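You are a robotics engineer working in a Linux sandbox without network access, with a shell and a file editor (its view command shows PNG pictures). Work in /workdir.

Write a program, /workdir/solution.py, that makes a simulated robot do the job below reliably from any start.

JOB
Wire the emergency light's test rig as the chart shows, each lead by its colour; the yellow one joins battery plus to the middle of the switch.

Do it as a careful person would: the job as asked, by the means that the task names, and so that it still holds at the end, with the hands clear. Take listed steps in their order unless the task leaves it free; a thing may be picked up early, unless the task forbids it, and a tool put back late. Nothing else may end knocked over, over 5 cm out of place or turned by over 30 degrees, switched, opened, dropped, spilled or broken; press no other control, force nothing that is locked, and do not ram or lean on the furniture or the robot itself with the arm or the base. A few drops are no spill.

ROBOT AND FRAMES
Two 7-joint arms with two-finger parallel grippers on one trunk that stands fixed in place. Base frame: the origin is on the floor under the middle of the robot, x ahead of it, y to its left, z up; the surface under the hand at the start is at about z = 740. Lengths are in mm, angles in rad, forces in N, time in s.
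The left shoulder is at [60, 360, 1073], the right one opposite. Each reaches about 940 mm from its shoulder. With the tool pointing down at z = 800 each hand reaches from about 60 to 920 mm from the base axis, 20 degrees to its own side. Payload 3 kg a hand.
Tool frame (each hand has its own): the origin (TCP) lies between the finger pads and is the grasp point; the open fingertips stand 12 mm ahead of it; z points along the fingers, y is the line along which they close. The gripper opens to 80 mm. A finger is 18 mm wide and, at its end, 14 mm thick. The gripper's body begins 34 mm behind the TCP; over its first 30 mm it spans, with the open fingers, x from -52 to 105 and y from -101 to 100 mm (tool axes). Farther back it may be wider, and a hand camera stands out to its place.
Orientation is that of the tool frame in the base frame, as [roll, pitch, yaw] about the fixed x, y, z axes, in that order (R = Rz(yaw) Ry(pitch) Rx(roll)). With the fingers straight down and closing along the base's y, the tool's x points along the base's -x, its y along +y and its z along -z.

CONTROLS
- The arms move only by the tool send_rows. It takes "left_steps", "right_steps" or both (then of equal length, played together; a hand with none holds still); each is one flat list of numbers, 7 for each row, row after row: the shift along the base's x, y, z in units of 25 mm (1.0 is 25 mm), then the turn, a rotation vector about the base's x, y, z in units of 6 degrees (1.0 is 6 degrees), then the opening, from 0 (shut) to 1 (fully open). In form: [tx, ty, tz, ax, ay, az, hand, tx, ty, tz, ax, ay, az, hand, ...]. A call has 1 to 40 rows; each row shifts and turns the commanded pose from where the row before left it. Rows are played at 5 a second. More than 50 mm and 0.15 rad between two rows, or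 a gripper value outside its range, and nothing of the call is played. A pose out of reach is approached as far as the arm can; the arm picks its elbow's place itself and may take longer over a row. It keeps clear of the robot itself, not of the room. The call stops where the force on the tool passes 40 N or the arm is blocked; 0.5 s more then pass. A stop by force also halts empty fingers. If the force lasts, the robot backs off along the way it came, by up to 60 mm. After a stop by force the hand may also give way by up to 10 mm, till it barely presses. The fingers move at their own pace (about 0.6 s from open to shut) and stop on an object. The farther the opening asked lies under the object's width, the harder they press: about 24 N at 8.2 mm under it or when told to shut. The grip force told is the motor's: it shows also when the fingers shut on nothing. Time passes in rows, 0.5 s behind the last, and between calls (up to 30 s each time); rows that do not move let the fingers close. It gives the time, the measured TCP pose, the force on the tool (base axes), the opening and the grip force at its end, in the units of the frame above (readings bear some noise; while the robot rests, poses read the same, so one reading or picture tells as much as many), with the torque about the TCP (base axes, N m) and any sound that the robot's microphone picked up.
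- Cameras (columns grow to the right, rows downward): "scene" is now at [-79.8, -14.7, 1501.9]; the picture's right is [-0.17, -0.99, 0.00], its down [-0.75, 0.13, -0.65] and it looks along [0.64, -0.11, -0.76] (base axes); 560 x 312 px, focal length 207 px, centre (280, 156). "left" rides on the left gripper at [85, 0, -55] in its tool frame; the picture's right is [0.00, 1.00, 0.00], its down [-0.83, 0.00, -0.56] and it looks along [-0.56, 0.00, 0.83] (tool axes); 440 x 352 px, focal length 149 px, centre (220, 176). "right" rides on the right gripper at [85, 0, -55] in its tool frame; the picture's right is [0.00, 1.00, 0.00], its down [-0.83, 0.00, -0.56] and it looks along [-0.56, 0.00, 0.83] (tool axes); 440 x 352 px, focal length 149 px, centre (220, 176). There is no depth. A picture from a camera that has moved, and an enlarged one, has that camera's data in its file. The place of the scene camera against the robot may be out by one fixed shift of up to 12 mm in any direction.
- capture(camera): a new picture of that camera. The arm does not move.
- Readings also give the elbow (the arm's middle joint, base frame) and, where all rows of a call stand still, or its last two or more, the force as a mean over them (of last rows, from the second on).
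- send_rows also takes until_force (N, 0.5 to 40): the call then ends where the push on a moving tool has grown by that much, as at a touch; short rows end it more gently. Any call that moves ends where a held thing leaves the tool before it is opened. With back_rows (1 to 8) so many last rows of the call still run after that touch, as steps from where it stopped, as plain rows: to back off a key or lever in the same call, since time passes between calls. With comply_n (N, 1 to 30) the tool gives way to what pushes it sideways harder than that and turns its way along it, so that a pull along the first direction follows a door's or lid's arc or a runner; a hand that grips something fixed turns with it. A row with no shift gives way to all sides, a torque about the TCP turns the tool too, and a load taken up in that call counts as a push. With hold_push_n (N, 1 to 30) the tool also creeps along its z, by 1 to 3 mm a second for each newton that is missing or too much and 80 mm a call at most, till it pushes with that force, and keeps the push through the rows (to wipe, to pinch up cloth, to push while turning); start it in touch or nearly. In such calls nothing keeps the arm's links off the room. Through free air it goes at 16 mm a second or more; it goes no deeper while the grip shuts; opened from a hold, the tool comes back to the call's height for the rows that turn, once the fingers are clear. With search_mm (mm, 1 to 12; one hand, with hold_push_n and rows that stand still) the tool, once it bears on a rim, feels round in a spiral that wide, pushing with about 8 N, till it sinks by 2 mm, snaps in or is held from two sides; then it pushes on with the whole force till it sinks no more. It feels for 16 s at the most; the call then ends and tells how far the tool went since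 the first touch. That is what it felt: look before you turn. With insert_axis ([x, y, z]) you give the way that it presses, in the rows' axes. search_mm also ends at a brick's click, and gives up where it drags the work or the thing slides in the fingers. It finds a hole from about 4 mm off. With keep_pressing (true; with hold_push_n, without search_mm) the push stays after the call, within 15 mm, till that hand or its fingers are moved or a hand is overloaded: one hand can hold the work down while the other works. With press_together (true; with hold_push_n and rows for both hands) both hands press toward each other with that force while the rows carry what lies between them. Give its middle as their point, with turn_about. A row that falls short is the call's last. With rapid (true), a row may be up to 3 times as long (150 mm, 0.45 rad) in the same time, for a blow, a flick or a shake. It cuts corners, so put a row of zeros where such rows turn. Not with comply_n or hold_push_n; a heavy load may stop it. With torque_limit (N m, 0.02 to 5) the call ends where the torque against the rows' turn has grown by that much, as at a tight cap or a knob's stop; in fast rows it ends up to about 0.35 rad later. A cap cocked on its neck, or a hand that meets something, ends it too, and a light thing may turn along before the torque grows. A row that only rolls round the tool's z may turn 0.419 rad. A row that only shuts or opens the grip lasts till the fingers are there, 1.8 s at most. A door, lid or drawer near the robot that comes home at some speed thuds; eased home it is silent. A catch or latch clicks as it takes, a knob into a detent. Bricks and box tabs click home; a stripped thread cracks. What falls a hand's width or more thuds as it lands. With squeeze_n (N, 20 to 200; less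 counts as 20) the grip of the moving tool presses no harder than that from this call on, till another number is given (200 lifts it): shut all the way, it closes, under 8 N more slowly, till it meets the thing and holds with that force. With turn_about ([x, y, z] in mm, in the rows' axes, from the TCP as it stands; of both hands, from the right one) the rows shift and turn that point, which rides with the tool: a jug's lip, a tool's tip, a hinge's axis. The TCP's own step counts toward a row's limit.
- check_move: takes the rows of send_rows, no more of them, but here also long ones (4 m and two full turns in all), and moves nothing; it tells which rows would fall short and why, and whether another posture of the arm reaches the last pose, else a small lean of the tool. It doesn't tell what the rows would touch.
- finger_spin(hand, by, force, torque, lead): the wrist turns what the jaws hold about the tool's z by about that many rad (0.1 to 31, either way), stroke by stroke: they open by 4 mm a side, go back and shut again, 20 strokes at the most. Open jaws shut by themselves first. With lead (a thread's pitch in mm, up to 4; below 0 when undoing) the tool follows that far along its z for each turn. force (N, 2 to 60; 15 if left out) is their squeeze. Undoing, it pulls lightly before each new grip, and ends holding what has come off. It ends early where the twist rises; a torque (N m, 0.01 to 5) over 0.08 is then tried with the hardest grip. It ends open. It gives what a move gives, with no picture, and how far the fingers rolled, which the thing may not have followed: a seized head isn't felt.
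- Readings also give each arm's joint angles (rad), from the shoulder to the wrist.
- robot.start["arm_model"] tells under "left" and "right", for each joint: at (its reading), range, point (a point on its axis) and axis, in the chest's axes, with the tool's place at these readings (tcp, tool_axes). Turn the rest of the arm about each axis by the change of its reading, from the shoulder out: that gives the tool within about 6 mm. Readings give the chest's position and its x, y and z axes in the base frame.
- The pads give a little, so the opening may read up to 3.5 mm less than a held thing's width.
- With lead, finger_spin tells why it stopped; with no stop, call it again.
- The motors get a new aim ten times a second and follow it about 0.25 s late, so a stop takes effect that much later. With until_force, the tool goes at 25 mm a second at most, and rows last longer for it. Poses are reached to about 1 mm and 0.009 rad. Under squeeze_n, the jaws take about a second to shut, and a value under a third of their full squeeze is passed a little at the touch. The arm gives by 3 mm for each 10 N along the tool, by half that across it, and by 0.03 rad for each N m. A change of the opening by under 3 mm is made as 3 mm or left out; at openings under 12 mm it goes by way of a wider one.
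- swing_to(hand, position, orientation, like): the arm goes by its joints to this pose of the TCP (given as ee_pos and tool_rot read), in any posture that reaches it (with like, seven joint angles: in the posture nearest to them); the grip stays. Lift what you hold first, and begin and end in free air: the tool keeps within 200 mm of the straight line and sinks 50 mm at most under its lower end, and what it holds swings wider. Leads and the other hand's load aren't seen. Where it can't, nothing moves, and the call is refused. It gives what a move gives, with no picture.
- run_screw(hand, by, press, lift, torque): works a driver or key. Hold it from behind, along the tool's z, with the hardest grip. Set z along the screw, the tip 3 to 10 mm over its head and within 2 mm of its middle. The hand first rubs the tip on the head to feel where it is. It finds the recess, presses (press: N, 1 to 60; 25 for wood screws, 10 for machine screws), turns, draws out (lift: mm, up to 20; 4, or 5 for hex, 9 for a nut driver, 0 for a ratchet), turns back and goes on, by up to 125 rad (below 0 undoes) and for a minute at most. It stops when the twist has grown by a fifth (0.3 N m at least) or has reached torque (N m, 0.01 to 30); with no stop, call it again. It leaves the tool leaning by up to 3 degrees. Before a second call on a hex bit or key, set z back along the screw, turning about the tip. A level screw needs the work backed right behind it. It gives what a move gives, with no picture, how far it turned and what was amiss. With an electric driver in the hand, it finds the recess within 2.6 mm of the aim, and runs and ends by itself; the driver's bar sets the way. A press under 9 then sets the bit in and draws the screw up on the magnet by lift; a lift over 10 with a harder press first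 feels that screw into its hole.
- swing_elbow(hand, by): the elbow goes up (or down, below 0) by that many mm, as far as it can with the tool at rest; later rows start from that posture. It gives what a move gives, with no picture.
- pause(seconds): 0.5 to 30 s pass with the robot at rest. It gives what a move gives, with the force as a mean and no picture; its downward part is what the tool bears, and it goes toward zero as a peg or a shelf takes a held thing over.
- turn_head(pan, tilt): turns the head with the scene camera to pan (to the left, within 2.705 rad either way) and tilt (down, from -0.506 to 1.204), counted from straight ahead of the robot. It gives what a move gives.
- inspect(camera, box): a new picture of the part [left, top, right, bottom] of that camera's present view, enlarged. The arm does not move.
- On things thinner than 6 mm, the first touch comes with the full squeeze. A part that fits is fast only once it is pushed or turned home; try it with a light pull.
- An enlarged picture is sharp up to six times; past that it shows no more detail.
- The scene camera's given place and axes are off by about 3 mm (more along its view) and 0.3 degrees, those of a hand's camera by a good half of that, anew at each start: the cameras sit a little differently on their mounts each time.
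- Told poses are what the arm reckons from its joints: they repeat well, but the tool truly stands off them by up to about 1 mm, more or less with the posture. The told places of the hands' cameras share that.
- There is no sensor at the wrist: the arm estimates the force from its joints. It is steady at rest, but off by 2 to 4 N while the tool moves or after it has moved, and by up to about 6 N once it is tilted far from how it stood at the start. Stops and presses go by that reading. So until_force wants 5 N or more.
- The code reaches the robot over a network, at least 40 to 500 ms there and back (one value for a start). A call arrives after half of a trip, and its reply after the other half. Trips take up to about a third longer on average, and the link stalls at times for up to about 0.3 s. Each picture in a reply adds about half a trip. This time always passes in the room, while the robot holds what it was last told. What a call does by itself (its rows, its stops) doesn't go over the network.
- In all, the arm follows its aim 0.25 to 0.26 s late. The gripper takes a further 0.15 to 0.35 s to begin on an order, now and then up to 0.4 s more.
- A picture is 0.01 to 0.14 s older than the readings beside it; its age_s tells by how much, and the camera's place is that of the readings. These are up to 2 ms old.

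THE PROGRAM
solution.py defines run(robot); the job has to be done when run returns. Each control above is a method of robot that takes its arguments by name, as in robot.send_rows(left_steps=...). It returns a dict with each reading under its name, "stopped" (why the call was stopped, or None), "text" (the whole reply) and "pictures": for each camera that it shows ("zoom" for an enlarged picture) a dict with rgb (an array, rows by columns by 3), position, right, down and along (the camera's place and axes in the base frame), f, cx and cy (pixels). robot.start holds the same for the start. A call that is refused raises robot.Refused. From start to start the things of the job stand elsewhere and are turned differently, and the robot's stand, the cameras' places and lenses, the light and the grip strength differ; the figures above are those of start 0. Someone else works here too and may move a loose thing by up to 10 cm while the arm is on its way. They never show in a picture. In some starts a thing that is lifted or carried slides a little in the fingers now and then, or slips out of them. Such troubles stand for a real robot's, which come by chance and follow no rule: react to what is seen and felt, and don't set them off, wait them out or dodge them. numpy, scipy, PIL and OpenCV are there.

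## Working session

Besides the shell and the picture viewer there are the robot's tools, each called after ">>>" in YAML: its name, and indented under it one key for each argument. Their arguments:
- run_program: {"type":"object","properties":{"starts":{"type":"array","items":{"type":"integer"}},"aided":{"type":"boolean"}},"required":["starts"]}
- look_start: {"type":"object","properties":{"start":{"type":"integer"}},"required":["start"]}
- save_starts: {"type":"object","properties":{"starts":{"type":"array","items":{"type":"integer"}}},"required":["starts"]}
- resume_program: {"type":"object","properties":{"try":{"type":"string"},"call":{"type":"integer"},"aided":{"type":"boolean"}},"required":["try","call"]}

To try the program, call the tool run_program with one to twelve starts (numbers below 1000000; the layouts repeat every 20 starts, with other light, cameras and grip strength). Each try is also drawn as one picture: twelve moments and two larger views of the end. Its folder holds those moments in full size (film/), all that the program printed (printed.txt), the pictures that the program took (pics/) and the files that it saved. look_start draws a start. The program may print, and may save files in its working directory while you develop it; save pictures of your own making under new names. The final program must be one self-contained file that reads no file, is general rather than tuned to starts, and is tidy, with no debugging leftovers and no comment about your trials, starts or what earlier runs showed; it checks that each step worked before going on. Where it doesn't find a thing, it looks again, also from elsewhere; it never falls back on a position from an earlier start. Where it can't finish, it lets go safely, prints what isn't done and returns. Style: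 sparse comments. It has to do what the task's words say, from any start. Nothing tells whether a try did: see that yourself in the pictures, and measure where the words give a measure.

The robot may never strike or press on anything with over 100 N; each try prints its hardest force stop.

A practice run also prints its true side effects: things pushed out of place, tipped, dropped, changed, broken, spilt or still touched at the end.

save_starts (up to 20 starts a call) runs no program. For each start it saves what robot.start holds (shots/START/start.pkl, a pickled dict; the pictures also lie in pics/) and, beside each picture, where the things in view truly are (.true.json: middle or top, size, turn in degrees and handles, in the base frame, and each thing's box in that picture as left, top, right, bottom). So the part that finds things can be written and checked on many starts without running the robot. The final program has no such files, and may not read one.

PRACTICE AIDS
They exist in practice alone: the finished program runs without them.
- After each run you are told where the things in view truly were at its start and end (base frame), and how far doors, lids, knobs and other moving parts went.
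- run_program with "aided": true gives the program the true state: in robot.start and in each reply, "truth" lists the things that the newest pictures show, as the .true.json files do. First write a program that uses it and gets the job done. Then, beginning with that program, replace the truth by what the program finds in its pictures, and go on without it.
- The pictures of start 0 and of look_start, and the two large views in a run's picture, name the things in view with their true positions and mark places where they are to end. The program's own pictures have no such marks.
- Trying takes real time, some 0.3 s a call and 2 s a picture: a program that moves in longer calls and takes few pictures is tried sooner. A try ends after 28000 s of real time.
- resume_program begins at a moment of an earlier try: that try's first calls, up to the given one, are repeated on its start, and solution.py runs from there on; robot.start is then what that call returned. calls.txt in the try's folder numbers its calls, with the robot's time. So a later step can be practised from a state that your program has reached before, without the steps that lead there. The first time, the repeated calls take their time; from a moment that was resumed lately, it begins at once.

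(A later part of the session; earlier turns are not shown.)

```bash
cd /workdir && cat src/b_rig.py src/c_plugs.py exp.py
```

```text
@dataclass
class Rig:
    """The middle of the row of sockets, and the yaw in which plugs go in."""
    middle: np.ndarray
    yaw: float

    def point(self, u, v, z=None):
        """The place u to the right of the middle and v in front of the face."""
        u, v = np.broadcast_arrays(u, v)
        place = self.middle - u[..., None] * across(self.yaw) - v[..., None] * heading(self.yaw)
        if z is not None:
            place[..., 2] = z
        return place

    def local(self, points):
        offset = np.asarray(points) - self.middle
        return -offset @ across(self.yaw), -offset @ heading(self.yaw)

    def socket(self, index):
        return self.point(SOCKET_U[index], 0.0)


def greenness(rgb):
    rgb = rgb.astype(np.float32)
    return (rgb[..., 1] - np.maximum(rgb[..., 0], rgb[..., 2])) / (rgb[..., 1] + 20)


def rough_rig(view):
    """The rig's pose to a few cm, from its green blocks."""
    grid = lattice(np.array([0, 0, SOCKET_Z + 12]), heading(0), across(0),
                   np.arange(250, 1150, 4.0), np.arange(-750, 750, 4.0))
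    green = greenness(view.sample(grid)) > 0.3
    labels, count = ndimage.label(ndimage.binary_dilation(green, iterations=6))
    if count:
        areas = ndimage.sum(green, labels, range(1, count + 1))
        points = grid[green & (labels == 1 + np.argmax(areas))][:, :2]
        long_way = np.linalg.eigh(np.cov(points.T))[1][:, 1] if len(points) > 300 else None
        if long_way is not None:
            yaw = np.arctan(-long_way[0] / long_way[1])
            left = np.percentile(points @ across(yaw)[:2], [1, 99])
            front = np.percentile(points @ heading(yaw)[:2], 2) + 28
            if abs(np.ptp(left) - 505) < 70:
                return Rig(front * heading(yaw) + left.mean() * across(yaw) + SOCKET_Z * UP, yaw)
    return None


def find_rings(view, rig, u_range, half_height, cell=0.5):
    """Pixels of the sockets' rings on the rig's face."""
    radius = np.hypot(*np.mgrid[-11:11.01:cell, -11:11.01:cell])
    template = cv2.GaussianBlur(((radius > 3.5) & (radius < 8)).astype(np.float32), (0, 0), 0.6 / cell)
    right = -across(rig.yaw)
    rows, columns = np.arange(-half_height - 11, half_height + 11, cell), np.arange(u_range[0] - 11, u_range[1] + 11, cell)
    red = view.sample(lattice(rig.middle, UP, right, rows, columns))[..., 0].astype(np.float32)
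    score = cv2.matchTemplate(red, template, cv2.TM_CCOEFF_NORMED)
    found = peaks(score, int(12 / cell), 0.62) * cell
    places = rig.middle + (found[:, :1] - half_height) * UP + (found[:, 1:] + u_range[0]) * right
    return view.project(places[view.sees(places, 8)])


def fit_rig(views, guess, slack):
    """The rig's pose from its sockets' rings, or None."""
    rings = [(view, pixel) for view in views for pixel in find_rings(view, guess, (-236 - slack, 236 + slack), slack)]
    if len(rings) < 5:
        return None
    spots = np.array([view.on_level(pixel, SOCKET_Z) for view, pixel in rings])
    best = (0, None, None)
    for a, b in itertools.permutations(spots, 2):
        gap = a - b
        yaw = np.arctan2(-gap[0], gap[1])
        if np.linalg.norm(gap) < 90 or abs(wrap(yaw - guess.yaw)) > 0.2:
            continue
        u, v = Rig(a, yaw).local(spots)
        for own in SOCKET_U[np.abs(SOCKET_U - guess.local(a)[0]) < slack]:
            miss = np.hypot((u + own)[:, None] - SOCKET_U, v[:, None])
            merit = np.sum(np.maximum(0, 1 - (miss.min(1) / 6) ** 2))
            if merit > best[0]:
                best = (merit, Rig(a + own * across(yaw), yaw), miss)
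    merit, rig, miss = best
    if merit < 4.5:
        return None
    matches = [(*ring, row.argmin()) for ring, row in zip(rings, miss) if row.min() < 6]

    def errors(x):
        trial = Rig(x[:3], x[3])
        seen = [(view.project(trial.socket(k)) - pixel) * np.linalg.norm(view.eye - trial.socket(k)) / view.f
                for view, pixel, k in matches]
        return np.append(np.ravel(seen), 0.1 * (x[2] - SOCKET_Z))

    x = least_squares(errors, [*rig.middle, rig.yaw], loss="soft_l1", f_scale=0.3).x
    return Rig(x[:3], x[3])


# Log colour of each lead against the bench: brightness, red over blue, green over both.
TINTS = {
    "white": (0.58, 0.39, -0.02), "red": (-0.43, 1.63, -0.55), "black": (-1.06, 0.34, -0.02),
    "blue": (-0.72, -0.71, -0.06), "purple": (-0.42, 0.09, -0.71), "yellow": (-0.05, 1.8, 0.51),
}
PLUG_RADIUS, PLUG_HALF, PIN_TIP = 6.0, 15.0, 25.0
LYING = TABLE + PLUG_RADIUS


@dataclass
class Plug:
    """The middle of a plug's body and the way its pin points."""
    colour: str
    middle: np.ndarray
    yaw: float
    pitch: float = 0.0
    misfit: float = 0.0

    def along(self, distance):
        return self.middle + np.multiply.outer(distance, heading(self.yaw, self.pitch))


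def log_colour(rgb):
    r, g, b = np.log(cv2.GaussianBlur(rgb.astype(np.float32), (0, 0), 0.7) + 8).transpose(2, 0, 1)
    return np.dstack([(r + g + b) / 3, r - b, g - (r + b) / 2])


def bench_tint(view, rig):
    zone = rig.point(*np.meshgrid(np.arange(-280, 280, 5.0), np.arange(30, 260, 5.0)), TABLE)
    return np.median(view.sample(zone, log_colour(view.rgb))[view.sees(zone)], axis=0)


def smooth_step(x, low, high):
    return np.clip((x - low) / (high - low), 0, 1).astype(np.float32)


class Sight:
    """A view, with how much of each pixel is covered by each lead's colour or by anything at all."""

    def __init__(self, view, bench):
        self.view = view
        colour = log_colour(view.rgb)
        bare = ((np.abs(colour[..., 1] - bench[1]) < 0.13) & (np.abs(colour[..., 2] - bench[2]) < 0.08)).astype(np.float32)
        reach = np.clip(9 * view.f / (view.eye[2] - TABLE), 6, 30)
        total, weight = 1e-5 * bench[0], 1e-5
        for sigma, share in ((reach, 1.0), (3 * reach, 0.05)):
            total = total + share * cv2.GaussianBlur(bare * colour[..., 0], (0, 0), sigma)
            weight = weight + share * cv2.GaussianBlur(bare, (0, 0), sigma)
        colour[..., 0] -= total / weight
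        colour[..., 1:] -= bench[1:]
        scale = np.array([0.55, 1.0, 1.5], np.float32)
        colour *= scale
        tints = np.array(list(TINTS.values()), np.float32) * scale
        amount = np.clip(colour @ tints.T / np.sum(tints ** 2, axis=1), 0, 1.8)
        off = np.linalg.norm(colour[..., None, :] - amount[..., None] * tints, axis=-1)
        nearest = off.argmin(axis=-1)
        self.cover = {name: smooth_step(amount[..., k], 0.25, 0.65) * (nearest == k) * smooth_step(off[..., k], 0.55, 0.4)
                      for k, name in enumerate(TINTS)}
        self.clutter = np.maximum(sum(self.cover.values()), smooth_step(np.hypot(colour[..., 1], colour[..., 2]), 0.2, 0.35))


def outline_distance(plug, eye, rays):
    """How far rays pass outside the coloured part of a plug, and where along its axis."""
    axis = heading(plug.yaw, plug.pitch)
    offset = eye - plug.middle
    cos = rays @ axis
    sin = np.sqrt(np.maximum(1 - cos ** 2, 1e-4))
    aside = np.abs(rays @ np.cross(axis, offset)) / sin
    along = (offset @ axis - cos * (rays @ offset)) / sin ** 2

    def barrel(first, last, radius):
        bulge = np.sqrt(np.maximum(radius ** 2 - aside ** 2, 0)) * np.abs(cos)
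        return np.maximum(aside - radius, np.maximum(first - along, along - last) * sin - bulge)

    sleeve = barrel(-PIN_TIP, -PLUG_HALF, np.interp(along, [-PIN_TIP, -PLUG_HALF], [2.7, 4.0]))
    coloured = np.minimum(np.minimum(barrel(-PLUG_HALF, PLUG_HALF, PLUG_RADIUS), sleeve), barrel(-60, 0, 1.9))
    return coloured, barrel(0, PIN_TIP, 3.0), along


def fit_plug(sights, plug, free_height=False):
    """Fit a plug's outline to what the sights show, flat on the bench or in any attitude."""
    def posed(x):
        height, pitch = x[3:] if free_height else (plug.middle[2], plug.pitch)
        return Plug(plug.colour, np.array([x[0], x[1], height]), wrap(x[2]), pitch)

    x = np.array([*plug.middle[:2], plug.yaw, plug.middle[2], plug.pitch][:5 if free_height else 3])
    for softness in (1.3, 0.7):
        now, data = posed(x), []
        for sight in sights:
            view, axis = sight.view, heading(now.yaw, now.pitch)
            places = lattice(now.middle, axis, unit(np.cross(axis, view.eye - now.middle)),
                             np.arange(-38, 38, 1.5), np.arange(-11, 11.1, 1.0))
            cover, clutter = view.sample(places, sight.cover[plug.colour]), view.sample(places, sight.clutter)
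            rays = unit(places - view.eye)
            coloured, pin, along = outline_distance(now, view.eye, rays)
            weight = view.sees(places) * (1 - 0.85 * smooth_step(clutter - cover, 0.3, 0.7))
            weight *= np.where((pin < 1) & (coloured > 0), 0.35 if plug.colour in ("black", "white") else 1.0, 1.0)
            weight *= np.where(along < -28, 0.6, 1.0)
            blur = np.hypot(softness, 0.5 * np.linalg.norm(view.eye - now.middle) / view.f)
            data.append((view.eye, rays.reshape(-1, 3), cover.ravel(), weight.ravel(), blur))

        def errors(y):
            trial = posed(y)
            parts = [weight * (0.5 - 0.5 * np.tanh(outline_distance(trial, eye, rays)[0] / blur) - cover)
                     for eye, rays, cover, weight, blur in data]
            return np.concatenate([*parts, 0.05 * (y[3:4] - LYING), 1.0 * y[4:]])

        x = x + least_squares(lambda step: errors(x + step), np.zeros(len(x)), x_scale=[1, 1, 0.05, 1, 0.05][:len(x)],
                              ftol=1e-3, max_nfev=15).x
    result = posed(x)
    result.misfit = np.sum(errors(x) ** 2) / max(sum(np.sum(weight ** 2 * cover) for _, _, cover, weight, _ in data), 1)
    return result


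def plug_kernels(cell):
    a, b = np.mgrid[-21:21.01:cell, -21:21.01:cell]
    for yaw in np.arange(0, np.pi, np.pi / 12):
        along, aside = np.abs(a * np.cos(yaw) + b * np.sin(yaw)), np.abs(b * np.cos(yaw) - a * np.sin(yaw))
        body, flank = (along < 14) & (aside < 4.6), (along < 14) & (aside > 9) & (aside < 13)
        yield yaw, (body / body.sum() - 0.8 * flank / flank.sum()).astype(np.float32)


def find_plugs(sight, colour, rig, cell=1.5):
    """The plugs of one colour that seem to lie on the bench, likeliest first."""
    view = sight.view
    places = lattice(rig.point(0, 0, LYING), heading(0), across(0), np.arange(-420, 140, cell), np.arange(-600, 600, cell))
    u, v = rig.local(places)
    open_bench = view.sees(places) & ((v > 0) | (np.abs(u) > RIG_HALF))
    if not open_bench.any():
        return []
    box = ndimage.find_objects(open_bench.astype(int))[0]
    places, open_bench = places[box], open_bench[box]
    cover = view.sample(places, sight.cover[colour])
    yaws, kernels = zip(*plug_kernels(cell))
    scores = np.array([cv2.filter2D(cover, -1, kernel) for kernel in kernels])
    plugs = []
    for r, c in np.rint(peaks(scores.max(axis=0) * open_bench, 9, 0.5)[:12]).astype(int):
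        if any(np.linalg.norm(p.middle - places[r, c]) < 10 for p in plugs):
            continue
        yaw = yaws[scores[:, r, c].argmax()]
        best = min((fit_plug([sight], Plug(colour, places[r, c] + 2 * heading(way), way)) for way in (yaw, yaw + np.pi)),
                   key=lambda p: p.misfit)
        if best.misfit < 0.6 and view.sees(best.along([-28, 22])).all():
            plugs.append(best)
    plugs.sort(key=lambda p: p.misfit)
    return [p for k, p in enumerate(plugs) if all(np.linalg.norm(p.middle - q.middle) > 10 for q in plugs[:k])]


def run(robot):
    b=Body(robot)
    b.opening={h:20. for h in HANDS}
    b.play({h:b.rows(h,[(np.array([400,s*450,1100.]),0.)],240) for h,s in (('left',1),('right',-1))})
    v=b.look('scene'); rig=rough_rig(v)
    z=b.lens['scene'].size[0]/(v.f*700/np.linalg.norm(v.eye-rig.middle))
    v=b.look('scene',rig.middle,z); rig=fit_rig([v],rig,45)
    b.look('scene',rig.point(0,-230,900),z*0.8)
    b.look('scene',rig.point(0,170,TABLE),z*0.7)
    for h in HANDS: b.look(h,b.place(h),4)
    b.play({h:b.rows(h,[(rig.point(s*200,170,960),rig.yaw)],240) for h,s in (('left',-1),('right',1))})
    for h,s in (('left',-1),('right',1)):
        b.look(h); b.look(h,rig.point(s*200,175,TABLE),1.6)
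    b.play({h:b.rows(h,[(rig.point(s*150,135,895),rig.yaw)],240) for h,s in (('left',-1),('right',1))})
    for h,s in (('left',-1),('right',1)):
        vs=[b.look(h,rig.point(s*120,0),1.7)]
        print(fit_rig(vs,rig,25).middle.round(1),end=''); b.look(h)
    b.play({h:b.rows(h,[(rig.point(s*150,110,805),rig.yaw)],240) for h,s in (('left',-1),('right',1))})
    for h,s in (('left',-1),('right',1)):
        b.look(h,rig.point(s*150,110,TABLE),1.5); b.look(h,b.place(h),4)
```

```bash
cd /workdir && cat dev.py mont.py t7.py t8.py t6.py; ls runs runs/005_start0 runs/005_start0/pics runs/008_start11/pics
```

```text
import numpy as np, cv2, json, glob
def load(f):
    f=f[:-4] if f.endswith('.png') else f
    c=json.load(open(f+'.json'))
    for k in ('position','right','down','along'): c[k]=np.array(c[k],float)
    c['rgb']=cv2.cvtColor(cv2.imread(f+'.png'),cv2.COLOR_BGR2RGB)
    return c
def save(f,rgb): cv2.imwrite(f,cv2.cvtColor(np.ascontiguousarray(rgb),cv2.COLOR_RGB2BGR))
def project(c,P):
    d=np.asarray(P,float)-c['position']; z=d@c['along']
    return np.stack([c['cx']+c['f']*(d@c['right'])/z,c['cy']+c['f']*(d@c['down'])/z],-1)
def ray(c,uv):
    uv=np.asarray(uv,float)
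    d=c['along']+((uv[...,0]-c['cx'])/c['f'])[...,None]*c['right']+((uv[...,1]-c['cy'])/c['f'])[...,None]*c['down']
    return d/np.linalg.norm(d,axis=-1,keepdims=True)
def tri(obs):
    A=np.zeros((3,3));b=np.zeros(3)
    for c,uv in obs:
        d=ray(c,uv);M=np.eye(3)-np.outer(d,d);A+=M;b+=M@c['position']
    P=np.linalg.solve(A,b)
    return P,[np.round(project(c,P)-uv,2) for c,uv in obs]
def tile(ims,cols,labels=None):
    h=max(i.shape[0] for i in ims);w=max(i.shape[1] for i in ims)
    rows=(len(ims)+cols-1)//cols
    M=np.zeros((rows*h,cols*w,3),np.uint8)
    for k,i in enumerate(ims):
        if i.ndim==2: i=np.dstack([i]*3)
        r,c=divmod(k,cols); M[r*h:r*h+i.shape[0],c*w:c*w+i.shape[1]]=i
        if labels: cv2.putText(M,str(labels[k]),(c*w+3,r*h+12),0,0.4,(255,255,0),1)
    return M
def warp(c,o,ax,ay,nx,ny):
    gx,gy=np.meshgrid(np.arange(nx)+.5,np.arange(ny)+.5)
    P=np.asarray(o,float)+gx[...,None]*np.asarray(ax,float)+gy[...,None]*np.asarray(ay,float)
    uv=project(c,P).astype(np.float32)-.5
    return cv2.remap(c['rgb'],uv[...,0],uv[...,1],cv2.INTER_CUBIC)
def grid(im,step,col=(255,255,0)):
    im=im.copy()
    im[::step,::4]=col; im[::4,::step]=col
    return im
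import sys,cv2,numpy as np
# usage: mont.py out cols scale files...
out,cols,sc=sys.argv[1],int(sys.argv[2]),float(sys.argv[3])
ims=[cv2.imread(f) for f in sys.argv[4:]]
ims=[cv2.resize(i,None,fx=sc,fy=sc,interpolation=cv2.INTER_CUBIC if sc>1 else cv2.INTER_AREA) for i in ims]
h=max(i.shape[0] for i in ims);w=max(i.shape[1] for i in ims)
rows=(len(ims)+cols-1)//cols
M=np.zeros((rows*h,cols*w,3),np.uint8)
for k,(i,f) in enumerate(zip(ims,sys.argv[4:])):
    r,c=divmod(k,cols); M[r*h:r*h+i.shape[0],c*w:c*w+i.shape[1]]=i
    cv2.putText(M,f.split('/')[-1][:-4],(c*w+3,r*h+12),0,0.4,(0,255,255),1)
cv2.imwrite(out,M)
from dev import *
import solution as S
np.set_printoptions(suppress=True,precision=2,linewidth=170)
def truth(i):
    T=json.load(open(f'shots/{i%20}/pics/000_scene.true.json'))['things']
    return [(t['name'].split()[0],np.array(t['centre']),np.radians(t['yaw']+90)) for t in T if 'plug' in t['name']]
if __name__=='__main__':
    acc={}
    for i in range(1,21):
        d=glob.glob(f'runs/00[78]_start{i}')[0]
        Z=sorted(glob.glob(d+'/pics/*zoom.png'))
        for f in Z[5:7]+Z[9:12:2]:
            v=S.View(load(f))
            for n,c,yaw in truth(i):
                if not v.sees(c,25): continue
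                if v.ray(v.project(c))[0]/-v.ray(v.project(c))[2]>1.1: continue
                g=S.lattice(c,S.heading(yaw),S.across(yaw),np.arange(-30,31.),np.arange(-30,31.))
                o=v.sample(g).astype(float); bg=np.median(o.reshape(-1,3),0)
                dist=np.abs(o[20:38]-bg).sum(2).mean(0); k=25+np.convolve(dist,np.ones(9),'same')[25:36].argmax()
                p=o[20:38,k-2:k+3].reshape(-1,3).mean(0)
                acc.setdefault(n,[]).append([*np.log((p+8)/(bg+8)),*bg])
            o=v.rgb.astype(float); y=(o[...,0]>1.8*o[...,2]+10)&(o[...,1]>1.5*o[...,2])&(o[...,0]>o[...,1])
            y=cv2.erode(y.astype(np.uint8),np.ones((5,5)))>0
            if y.sum()>20:
                r,c=np.argwhere(y)[y.sum()//2]; bg=np.median(o[max(r-25,0):r+25,max(c-25,0):c+25].reshape(-1,3),0)
                acc.setdefault('yellow',[]).append([*np.log((np.median(o[y],0)+8)/(bg+8)),*bg])
    for n,a in acc.items():
        a=np.array(a); L=a[:,:3].mean(1); f=np.c_[L,a[:,0]-a[:,2],a[:,1]-(a[:,0]+a[:,2])/2]
        print(n,len(a),np.median(a[:,:3],0),'L,rb,g',np.percentile(f,[2,50,98],axis=0).T.tolist().__repr__()[:0],*np.percentile(f,[2,50,98],axis=0).T)
    a=np.log(np.vstack([np.array(a)[:,3:] for a in acc.values()])+8); print(np.exp(np.percentile(a,[0,50,100],axis=0))-8); print(np.percentile(np.c_[a[:,0]-a[:,2],a[:,1]-(a[:,0]+a[:,2])/2],[0,2,50,98,100],axis=0))
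from dev import *
import sol_dev as S, time, sys
from t7 import truth
np.set_printoptions(suppress=True,precision=1,linewidth=170)
COL={'white':(255,255,255),'red':(255,0,0),'black':(90,90,90),'blue':(0,80,255),'purple':(200,0,255),'yellow':(255,255,0)}
def paint(s):
    o=np.zeros(s.clutter.shape+(3,))+s.clutter[...,None]*[0,70,0]
    for k,a in s.cover.items(): o=o*(1-a[...,None])+a[...,None]*COL[k]
    return o.astype(np.uint8)
def draw(o,v,p):
    a,b,c=np.rint(v.project(p.along([-15,15,25]))).astype(int); cv2.line(o,a,b,(0,255,0),1); cv2.circle(o,c,2,(0,255,255),-1); cv2.putText(o,'%.2f'%p.misfit,c+[4,4],0,.3,(0,255,255))
if __name__=='__main__':
  ims=[]
  for i in range(1,21):
    d=glob.glob(f'runs/00[78]_start{i}')[0]
    Z=sorted(glob.glob(d+'/pics/*zoom.png'))
    v0=S.View(load(Z[0])); rig=S.fit_rig([v0],S.rough_rig(S.View(load(sorted(glob.glob(d+'/pics/*scene.png'))[1]))),45)
    T=truth(i); line=f'{i}: '
    for f in Z[2:3]+Z[5:7]:
        v=S.View(load(f)); t0=time.time()
        s=S.Sight(v,S.bench_tint(v,rig)); o=paint(s); P=[p for c in S.TINTS for p in S.find_plugs(s,c,rig)]
        bad=[]
        for p in P:
            draw(o,v,p)
            e=[(np.linalg.norm(p.middle-c),abs(S.wrap(p.yaw-y))) for n,c,y in T if n==p.colour]
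            if e and min(e)[0]<20 and min(e)[1]>0.15: bad.append((p.colour,round(min(e)[1],2)))
        line+=f' | {len(P)} max {max(p.misfit for p in P):.2f} {bad} {time.time()-t0:.1f}s'
        if str(i) in sys.argv: ims+= [o]
    print(line)
  save('pics/m.png',tile(ims,3))
from dev import *
import solution as S
from scipy import ndimage
out=[];ims=[]
for i in range(1,11):
    d=f'runs/007_start{i}'
    Z=sorted(glob.glob(d+'/pics/*zoom.png'))
    pr=open(d+'/printed.txt').read().split('\n')
    for k,h in enumerate(('left','right')):
        c=load(Z[3+k]); v=S.View(c)
        # tool frame from the camera
        R=np.array([[0,1,0],[-.826,0,-.564],[-.564,0,.826]]); turn=v.axes.T@R; tcp=v.eye-turn@[85,0,-55]
        res=[]
        for s in (-1,1):
            right=s*v.axes[0]
            g=S.lattice(tcp+right*45,v.axes[1],right,np.arange(-20,20,.2),np.arange(-17,17,.2))
            im=cv2.GaussianBlur(v.sample(g).astype(np.float32).mean(2),(0,0),1)
            dark=np.median(im[80:120,65:105]); 
            thr=dark+0.5*(np.percentile(im,45)-dark)
            l,n=ndimage.label(ndimage.binary_opening(im<thr,iterations=5)); m=ndimage.binary_fill_holes(l==np.bincount(l[80:120,65:105].ravel())[1:].argmax()+1)
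            r,cc=ndimage.center_of_mass(m); res.append((r*.2-20,cc*.2-17,m.sum()*.04))
            o=v.sample(g).copy(); o[m^ndimage.binary_erosion(m)]=[255,0,0]; ims.append(o)
        rig=eval(pr[2+k].split('array(')[1].split(')')[0]); 
        out.append([*np.ravel(res),*rig])
out=np.array(out); np.set_printoptions(suppress=True,precision=2,linewidth=150)
dv=(out[:,0]+out[:,3])/2; du=(out[:,4]-out[:,1])/2; sc=(out[:,4]+out[:,1])/2
print(dv.mean(),du.mean(),sc.mean(),dv.std(),du.std(),sc.std())
al=(sc-sc.mean())/45*93.4; dn=-(dv-dv.mean())+al*23.5/93.4*1.0; rt=-du
e=np.outer(al,[.564,0,-.826])+np.outer(dn,[.826,0,.564])+np.outer(rt,[0,1,0])
err=out[:,6:9]-np.c_[np.round((out[:,6]-39)/50)*50+39,np.round((out[:,7]-20)/50)*50+20,776+0*dv]
print(np.c_[out[:,[2,5]],err,err+e]); print(err.std(0),(err+e).std(0),(err+e).mean(0))
save('pics/m.png',tile(ims,10))
runs:
002_start1
003_start0
004_start0
005_start0
006_start0
007_start1
007_start10
007_start2
007_start3
007_start4
007_start5
007_start6
007_start7
007_start8
007_start9
008_start11
008_start12
008_start13
008_start14
008_start15
008_start16
008_start17
008_start18
008_start19
008_start20

runs/005_start0:
calls.txt
film
film.png
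pics
printed.txt
solution.py

runs/005_start0/pics:
000_left.json
000_left.png
000_right.json
000_right.png
000_scene.json
000_scene.png
002_left.json
002_left.png
005_zoom.json
005_zoom.png
008_zoom.json
008_zoom.png
011_zoom.json
011_zoom.png
013_zoom.json
013_zoom.png
014_zoom.json
014_zoom.png
019_zoom.json
019_zoom.png
020_zoom.json
020_zoom.png
036_zoom.json
036_zoom.png
038_zoom.json
038_zoom.png
042_right.json
042_right.png
043_zoom.json
043_zoom.png
044_left.json
044_left.png
047_zoom.json
047_zoom.png
050_zoom.json
050_zoom.png
053_zoom.json
053_zoom.png
055_zoom.json
055_zoom.png
056_zoom.json
056_zoom.png
061_zoom.json
061_zoom.png
062_zoom.json
062_zoom.png
078_zoom.json
078_zoom.png
080_zoom.json
080_zoom.png
084_right.json
084_right.png
085_zoom.json
085_zoom.png
088_zoom.json
088_zoom.png

runs/008_start11/pics:
000_left.json
000_left.png
000_right.json
000_right.png
000_scene.json
000_scene.png
002_scene.json
002_scene.png
003_zoom.json
003_zoom.png
004_zoom.json
004_zoom.png
005_zoom.json
005_zoom.png
006_zoom.json
006_zoom.png
007_zoom.json
007_zoom.png
009_left.json
009_left.png
010_zoom.json
010_zoom.png
011_right.json
011_right.png
012_zoom.json
012_zoom.png
015_zoom.json
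015_zoom.png
016_left.json
016_left.png
017_zoom.json
017_zoom.png
018_right.json
018_right.png
020_zoom.json
020_zoom.png
021_zoom.json
021_zoom.png
022_zoom.json
022_zoom.png
023_zoom.json
023_zoom.png
```

```bash
cd /workdir && python mont.py pics/m.png 4 0.8 $(for i in 1 2 3 4 5 6 7 8 9 10; do ls runs/007_start$i/pics/*zoom.png | sed -n 3p; done) $(for i in 11 12 13 14 15 16 17 18 19 20; do ls runs/008_start$i/pics/*zoom.png | sed -n 3p; done); python mont.py pics/m2.png 4 1.0 runs/005_start0/pics/0{47,50,53,55,56,61,62,78,80,85,88}_zoom.png runs/005_start0/pics/084_right.png
```

```text
(no output)
```

View /workdir/pics/m.png

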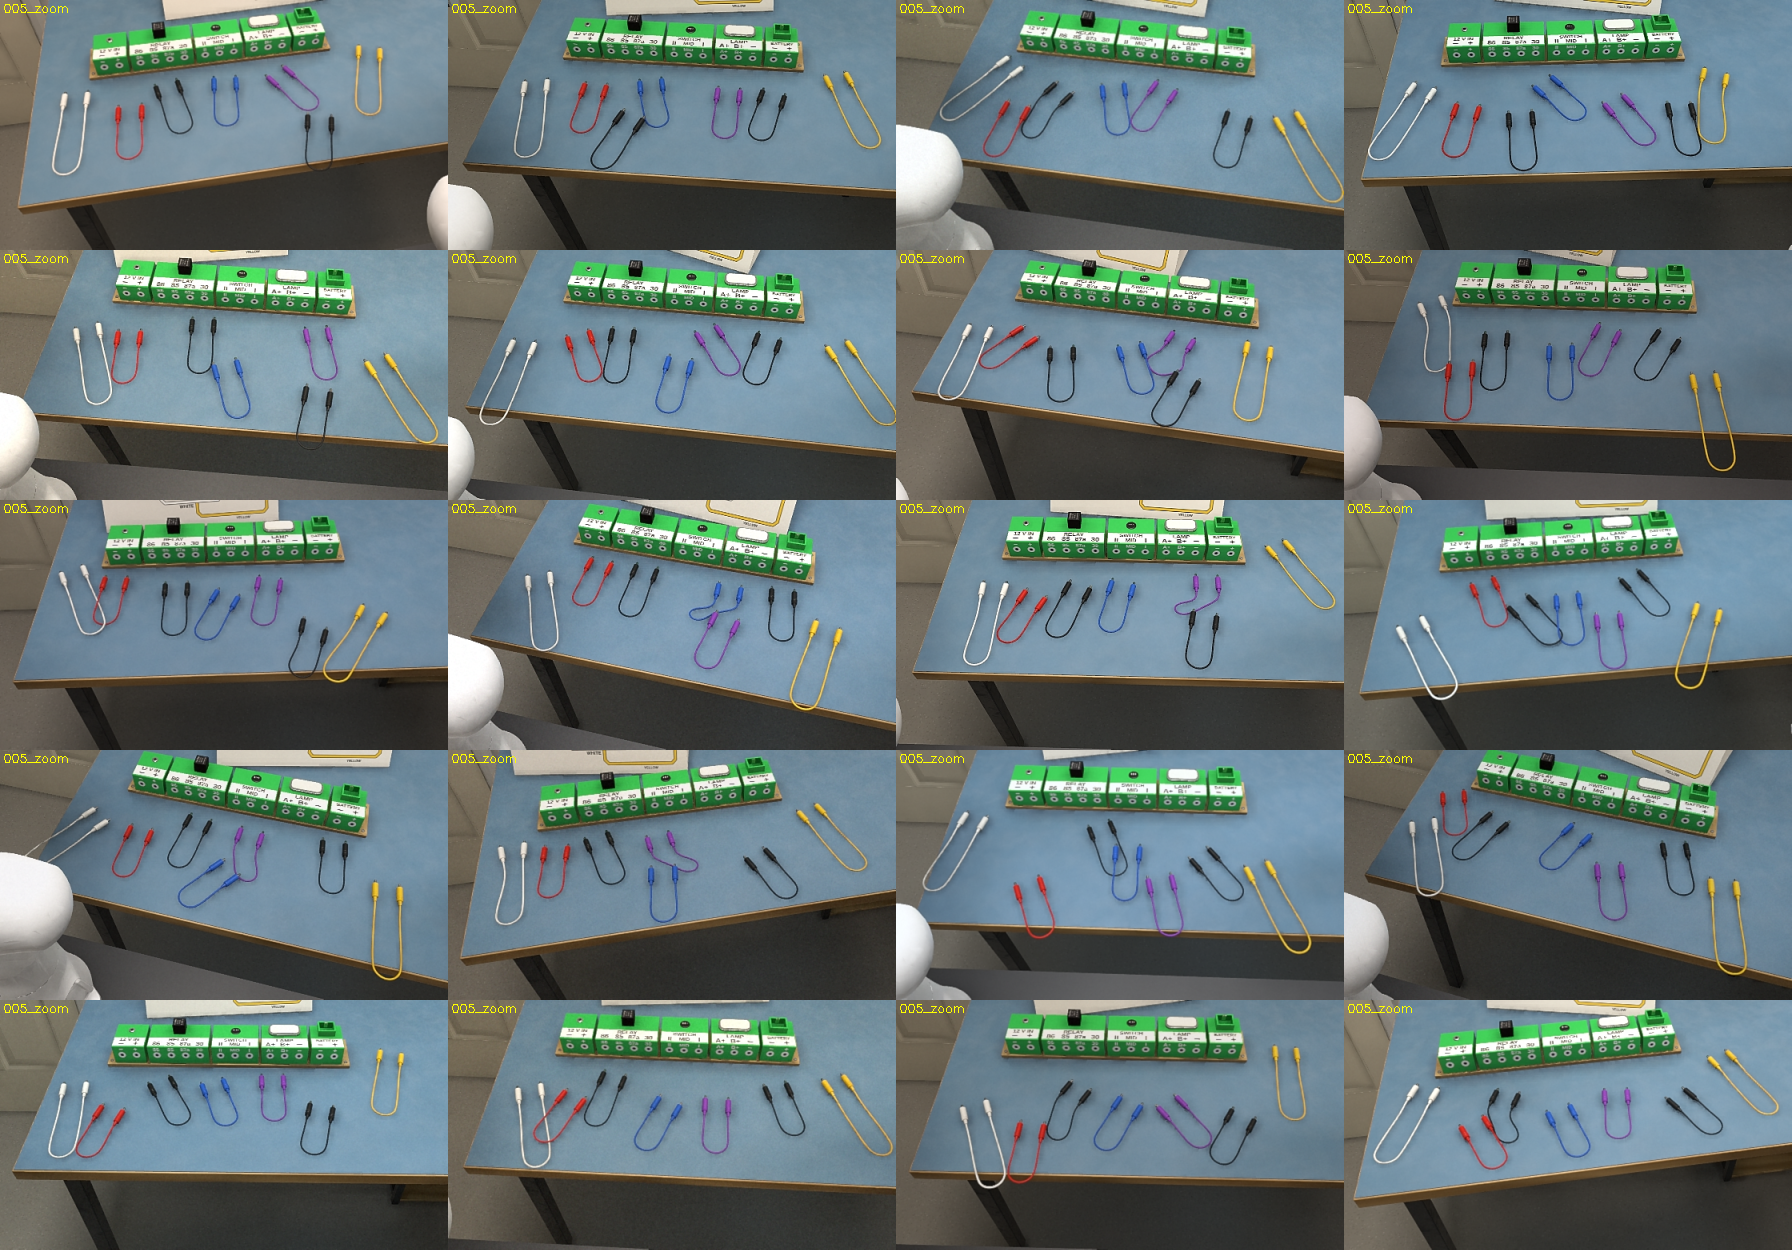

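View /workdir/pics/m2.png

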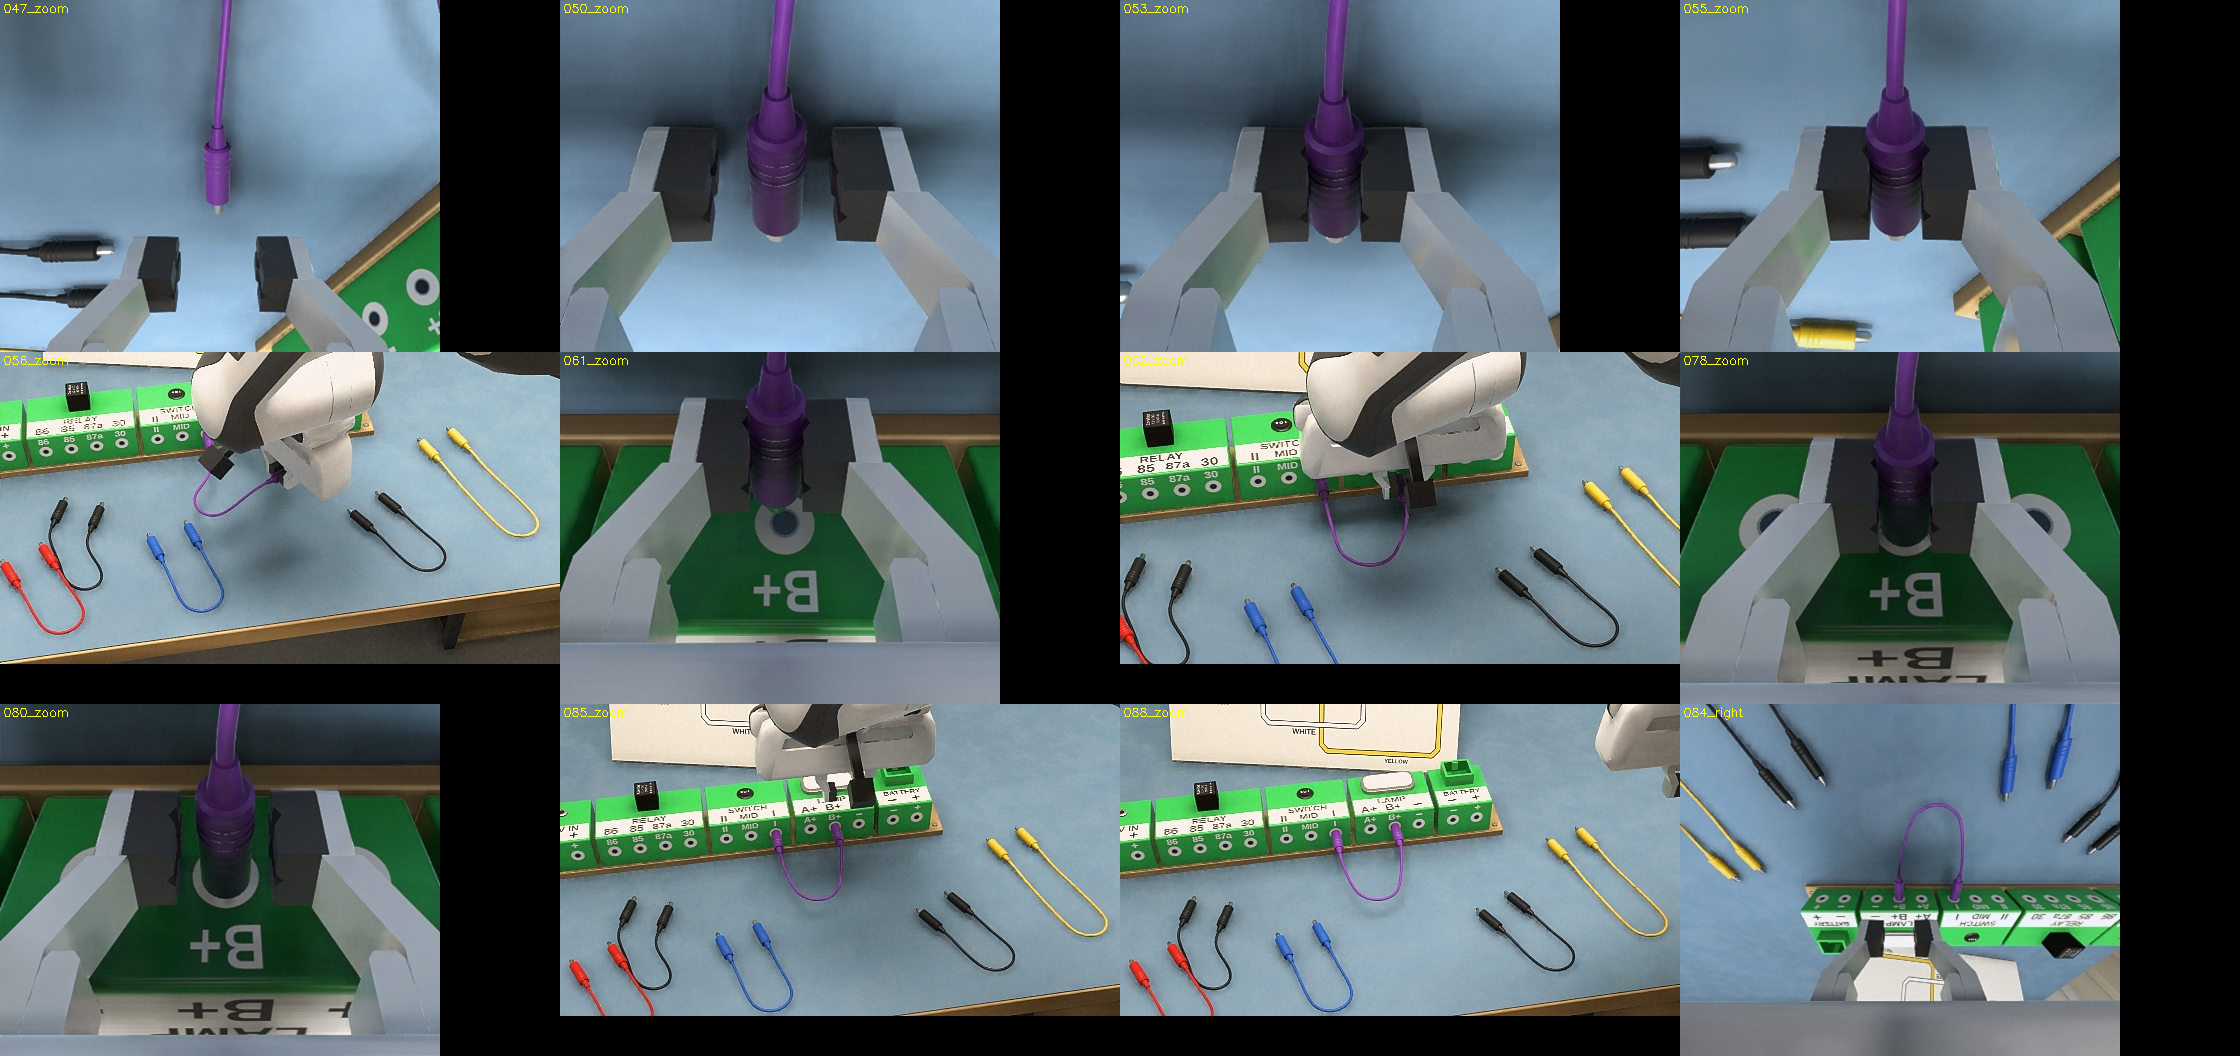

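```bash
cd /workdir && tail -40 runs/006_start0/solution.py; ls runs/006_start0/pics | grep png | tr '\n' ' '; python mont.py pics/m.png 5 0.7 $(ls runs/006_start0/pics/*zoom.png | head -30)
```

```text
        return s.rows(h,[[0,0,0,0,0,0,op/80]],**kw)
    def show(s,h,tag=''):
        l=s.last
        print(tag,'t',l['t'],l[h+'_ee_pos'],l[h+'_tool_rot'],'F',l[h+'_force'],'op',l[h+'_opening'],l[h+'_grasp_force'],l['stopped'])
    def pic(s,cam,box=None):
        r=s.r.capture(camera=cam) if box is None else s.r.inspect(camera=cam,box=[float(b) for b in box])
        p=r['pictures'][cam if box is None else 'zoom']; s.truth=r.get('truth'); return p
    def zoom(s,cam,P,k):
        c=s.cam(cam); u,v=project(c,P)
        W,H=(560,312) if cam=='scene' else (440,352)
        w,h=W/k,H/k
        l=np.clip(u-w/2,0,W-w);t=np.clip(v-h/2,0,H-h)
        return s.pic(cam,[l,t,l+w,t+h])
    def cam(s,cam):
        c=dict(s.r.start['pictures'][cam])
        if cam=='scene':return c
        p,R=s.pose(cam)
        c.update(position=p+R@[85,0,-55],right=R@[0,1,0],down=R@[-.826,0,-.564],along=R@[-.564,0,.826]);return c
def project(c,P):
    d=np.asarray(P,float)-c['position']; z=d@c['along']
    return np.stack([c['cx']+c['f']*(d@c['right'])/z,c['cy']+c['f']*(d@c['down'])/z],-1)
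def plugs(b,name):
    b.pic('left')
    return [t for t in b.truth if t['name']==name+' plug']
def tr(b,name):
    print('   ',[(t['centre'],t.get('yaw'),t.get('tilt'),t.get('corners')) for t in b.last['truth'] if name in t['name']])
def run(robot):
    b=Bot(robot)
    for h,o,name,H in (('right','left','purple',(40,80,140,220)),('left','right','white',(60,150,250,380))):
        b.move(o,[450,450 if o=='left' else -450,1065])
        t=plugs(b,name)[1]
        yaw=np.radians(t['yaw']+90); c=np.array(t['centre']); d=np.array([np.cos(yaw),np.sin(yaw),0])
        g=c-3*d; g[2]=753.5
        b.move(h,g+[0,0,50],orient(yaw),op=24); b.move(h,g+[0,0,8],orient(yaw)); b.move(h,g,orient(yaw),step=4)
        b.grip(h,0)
        for z in H:
            b.move(h,g+[0,0,z],step=20); b.show(h,'lift'); tr(b,name); b.zoom('scene',c+[0,0,z/2],3)
        b.rows(h,[[0,0,0,0,0,0,0]]*10); tr(b,name); b.pic(h)
        b.move(h,g+[0,0,32],step=15); tr(b,name); b.zoom('scene',c,3)
        b.move(h,g,step=10); tr(b,name); b.grip(h,24); b.move(h,g+[0,0,100]); tr(b,name); b.pic(h)
000_left.png 000_right.png 000_scene.png 002_left.png 010_zoom.png 012_zoom.png 014_zoom.png 017_zoom.png 019_right.png 022_zoom.png 027_right.png 029_left.png 037_zoom.png 039_zoom.png 042_zoom.png 044_zoom.png 047_left.png 050_zoom.png 055_left.png 
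```

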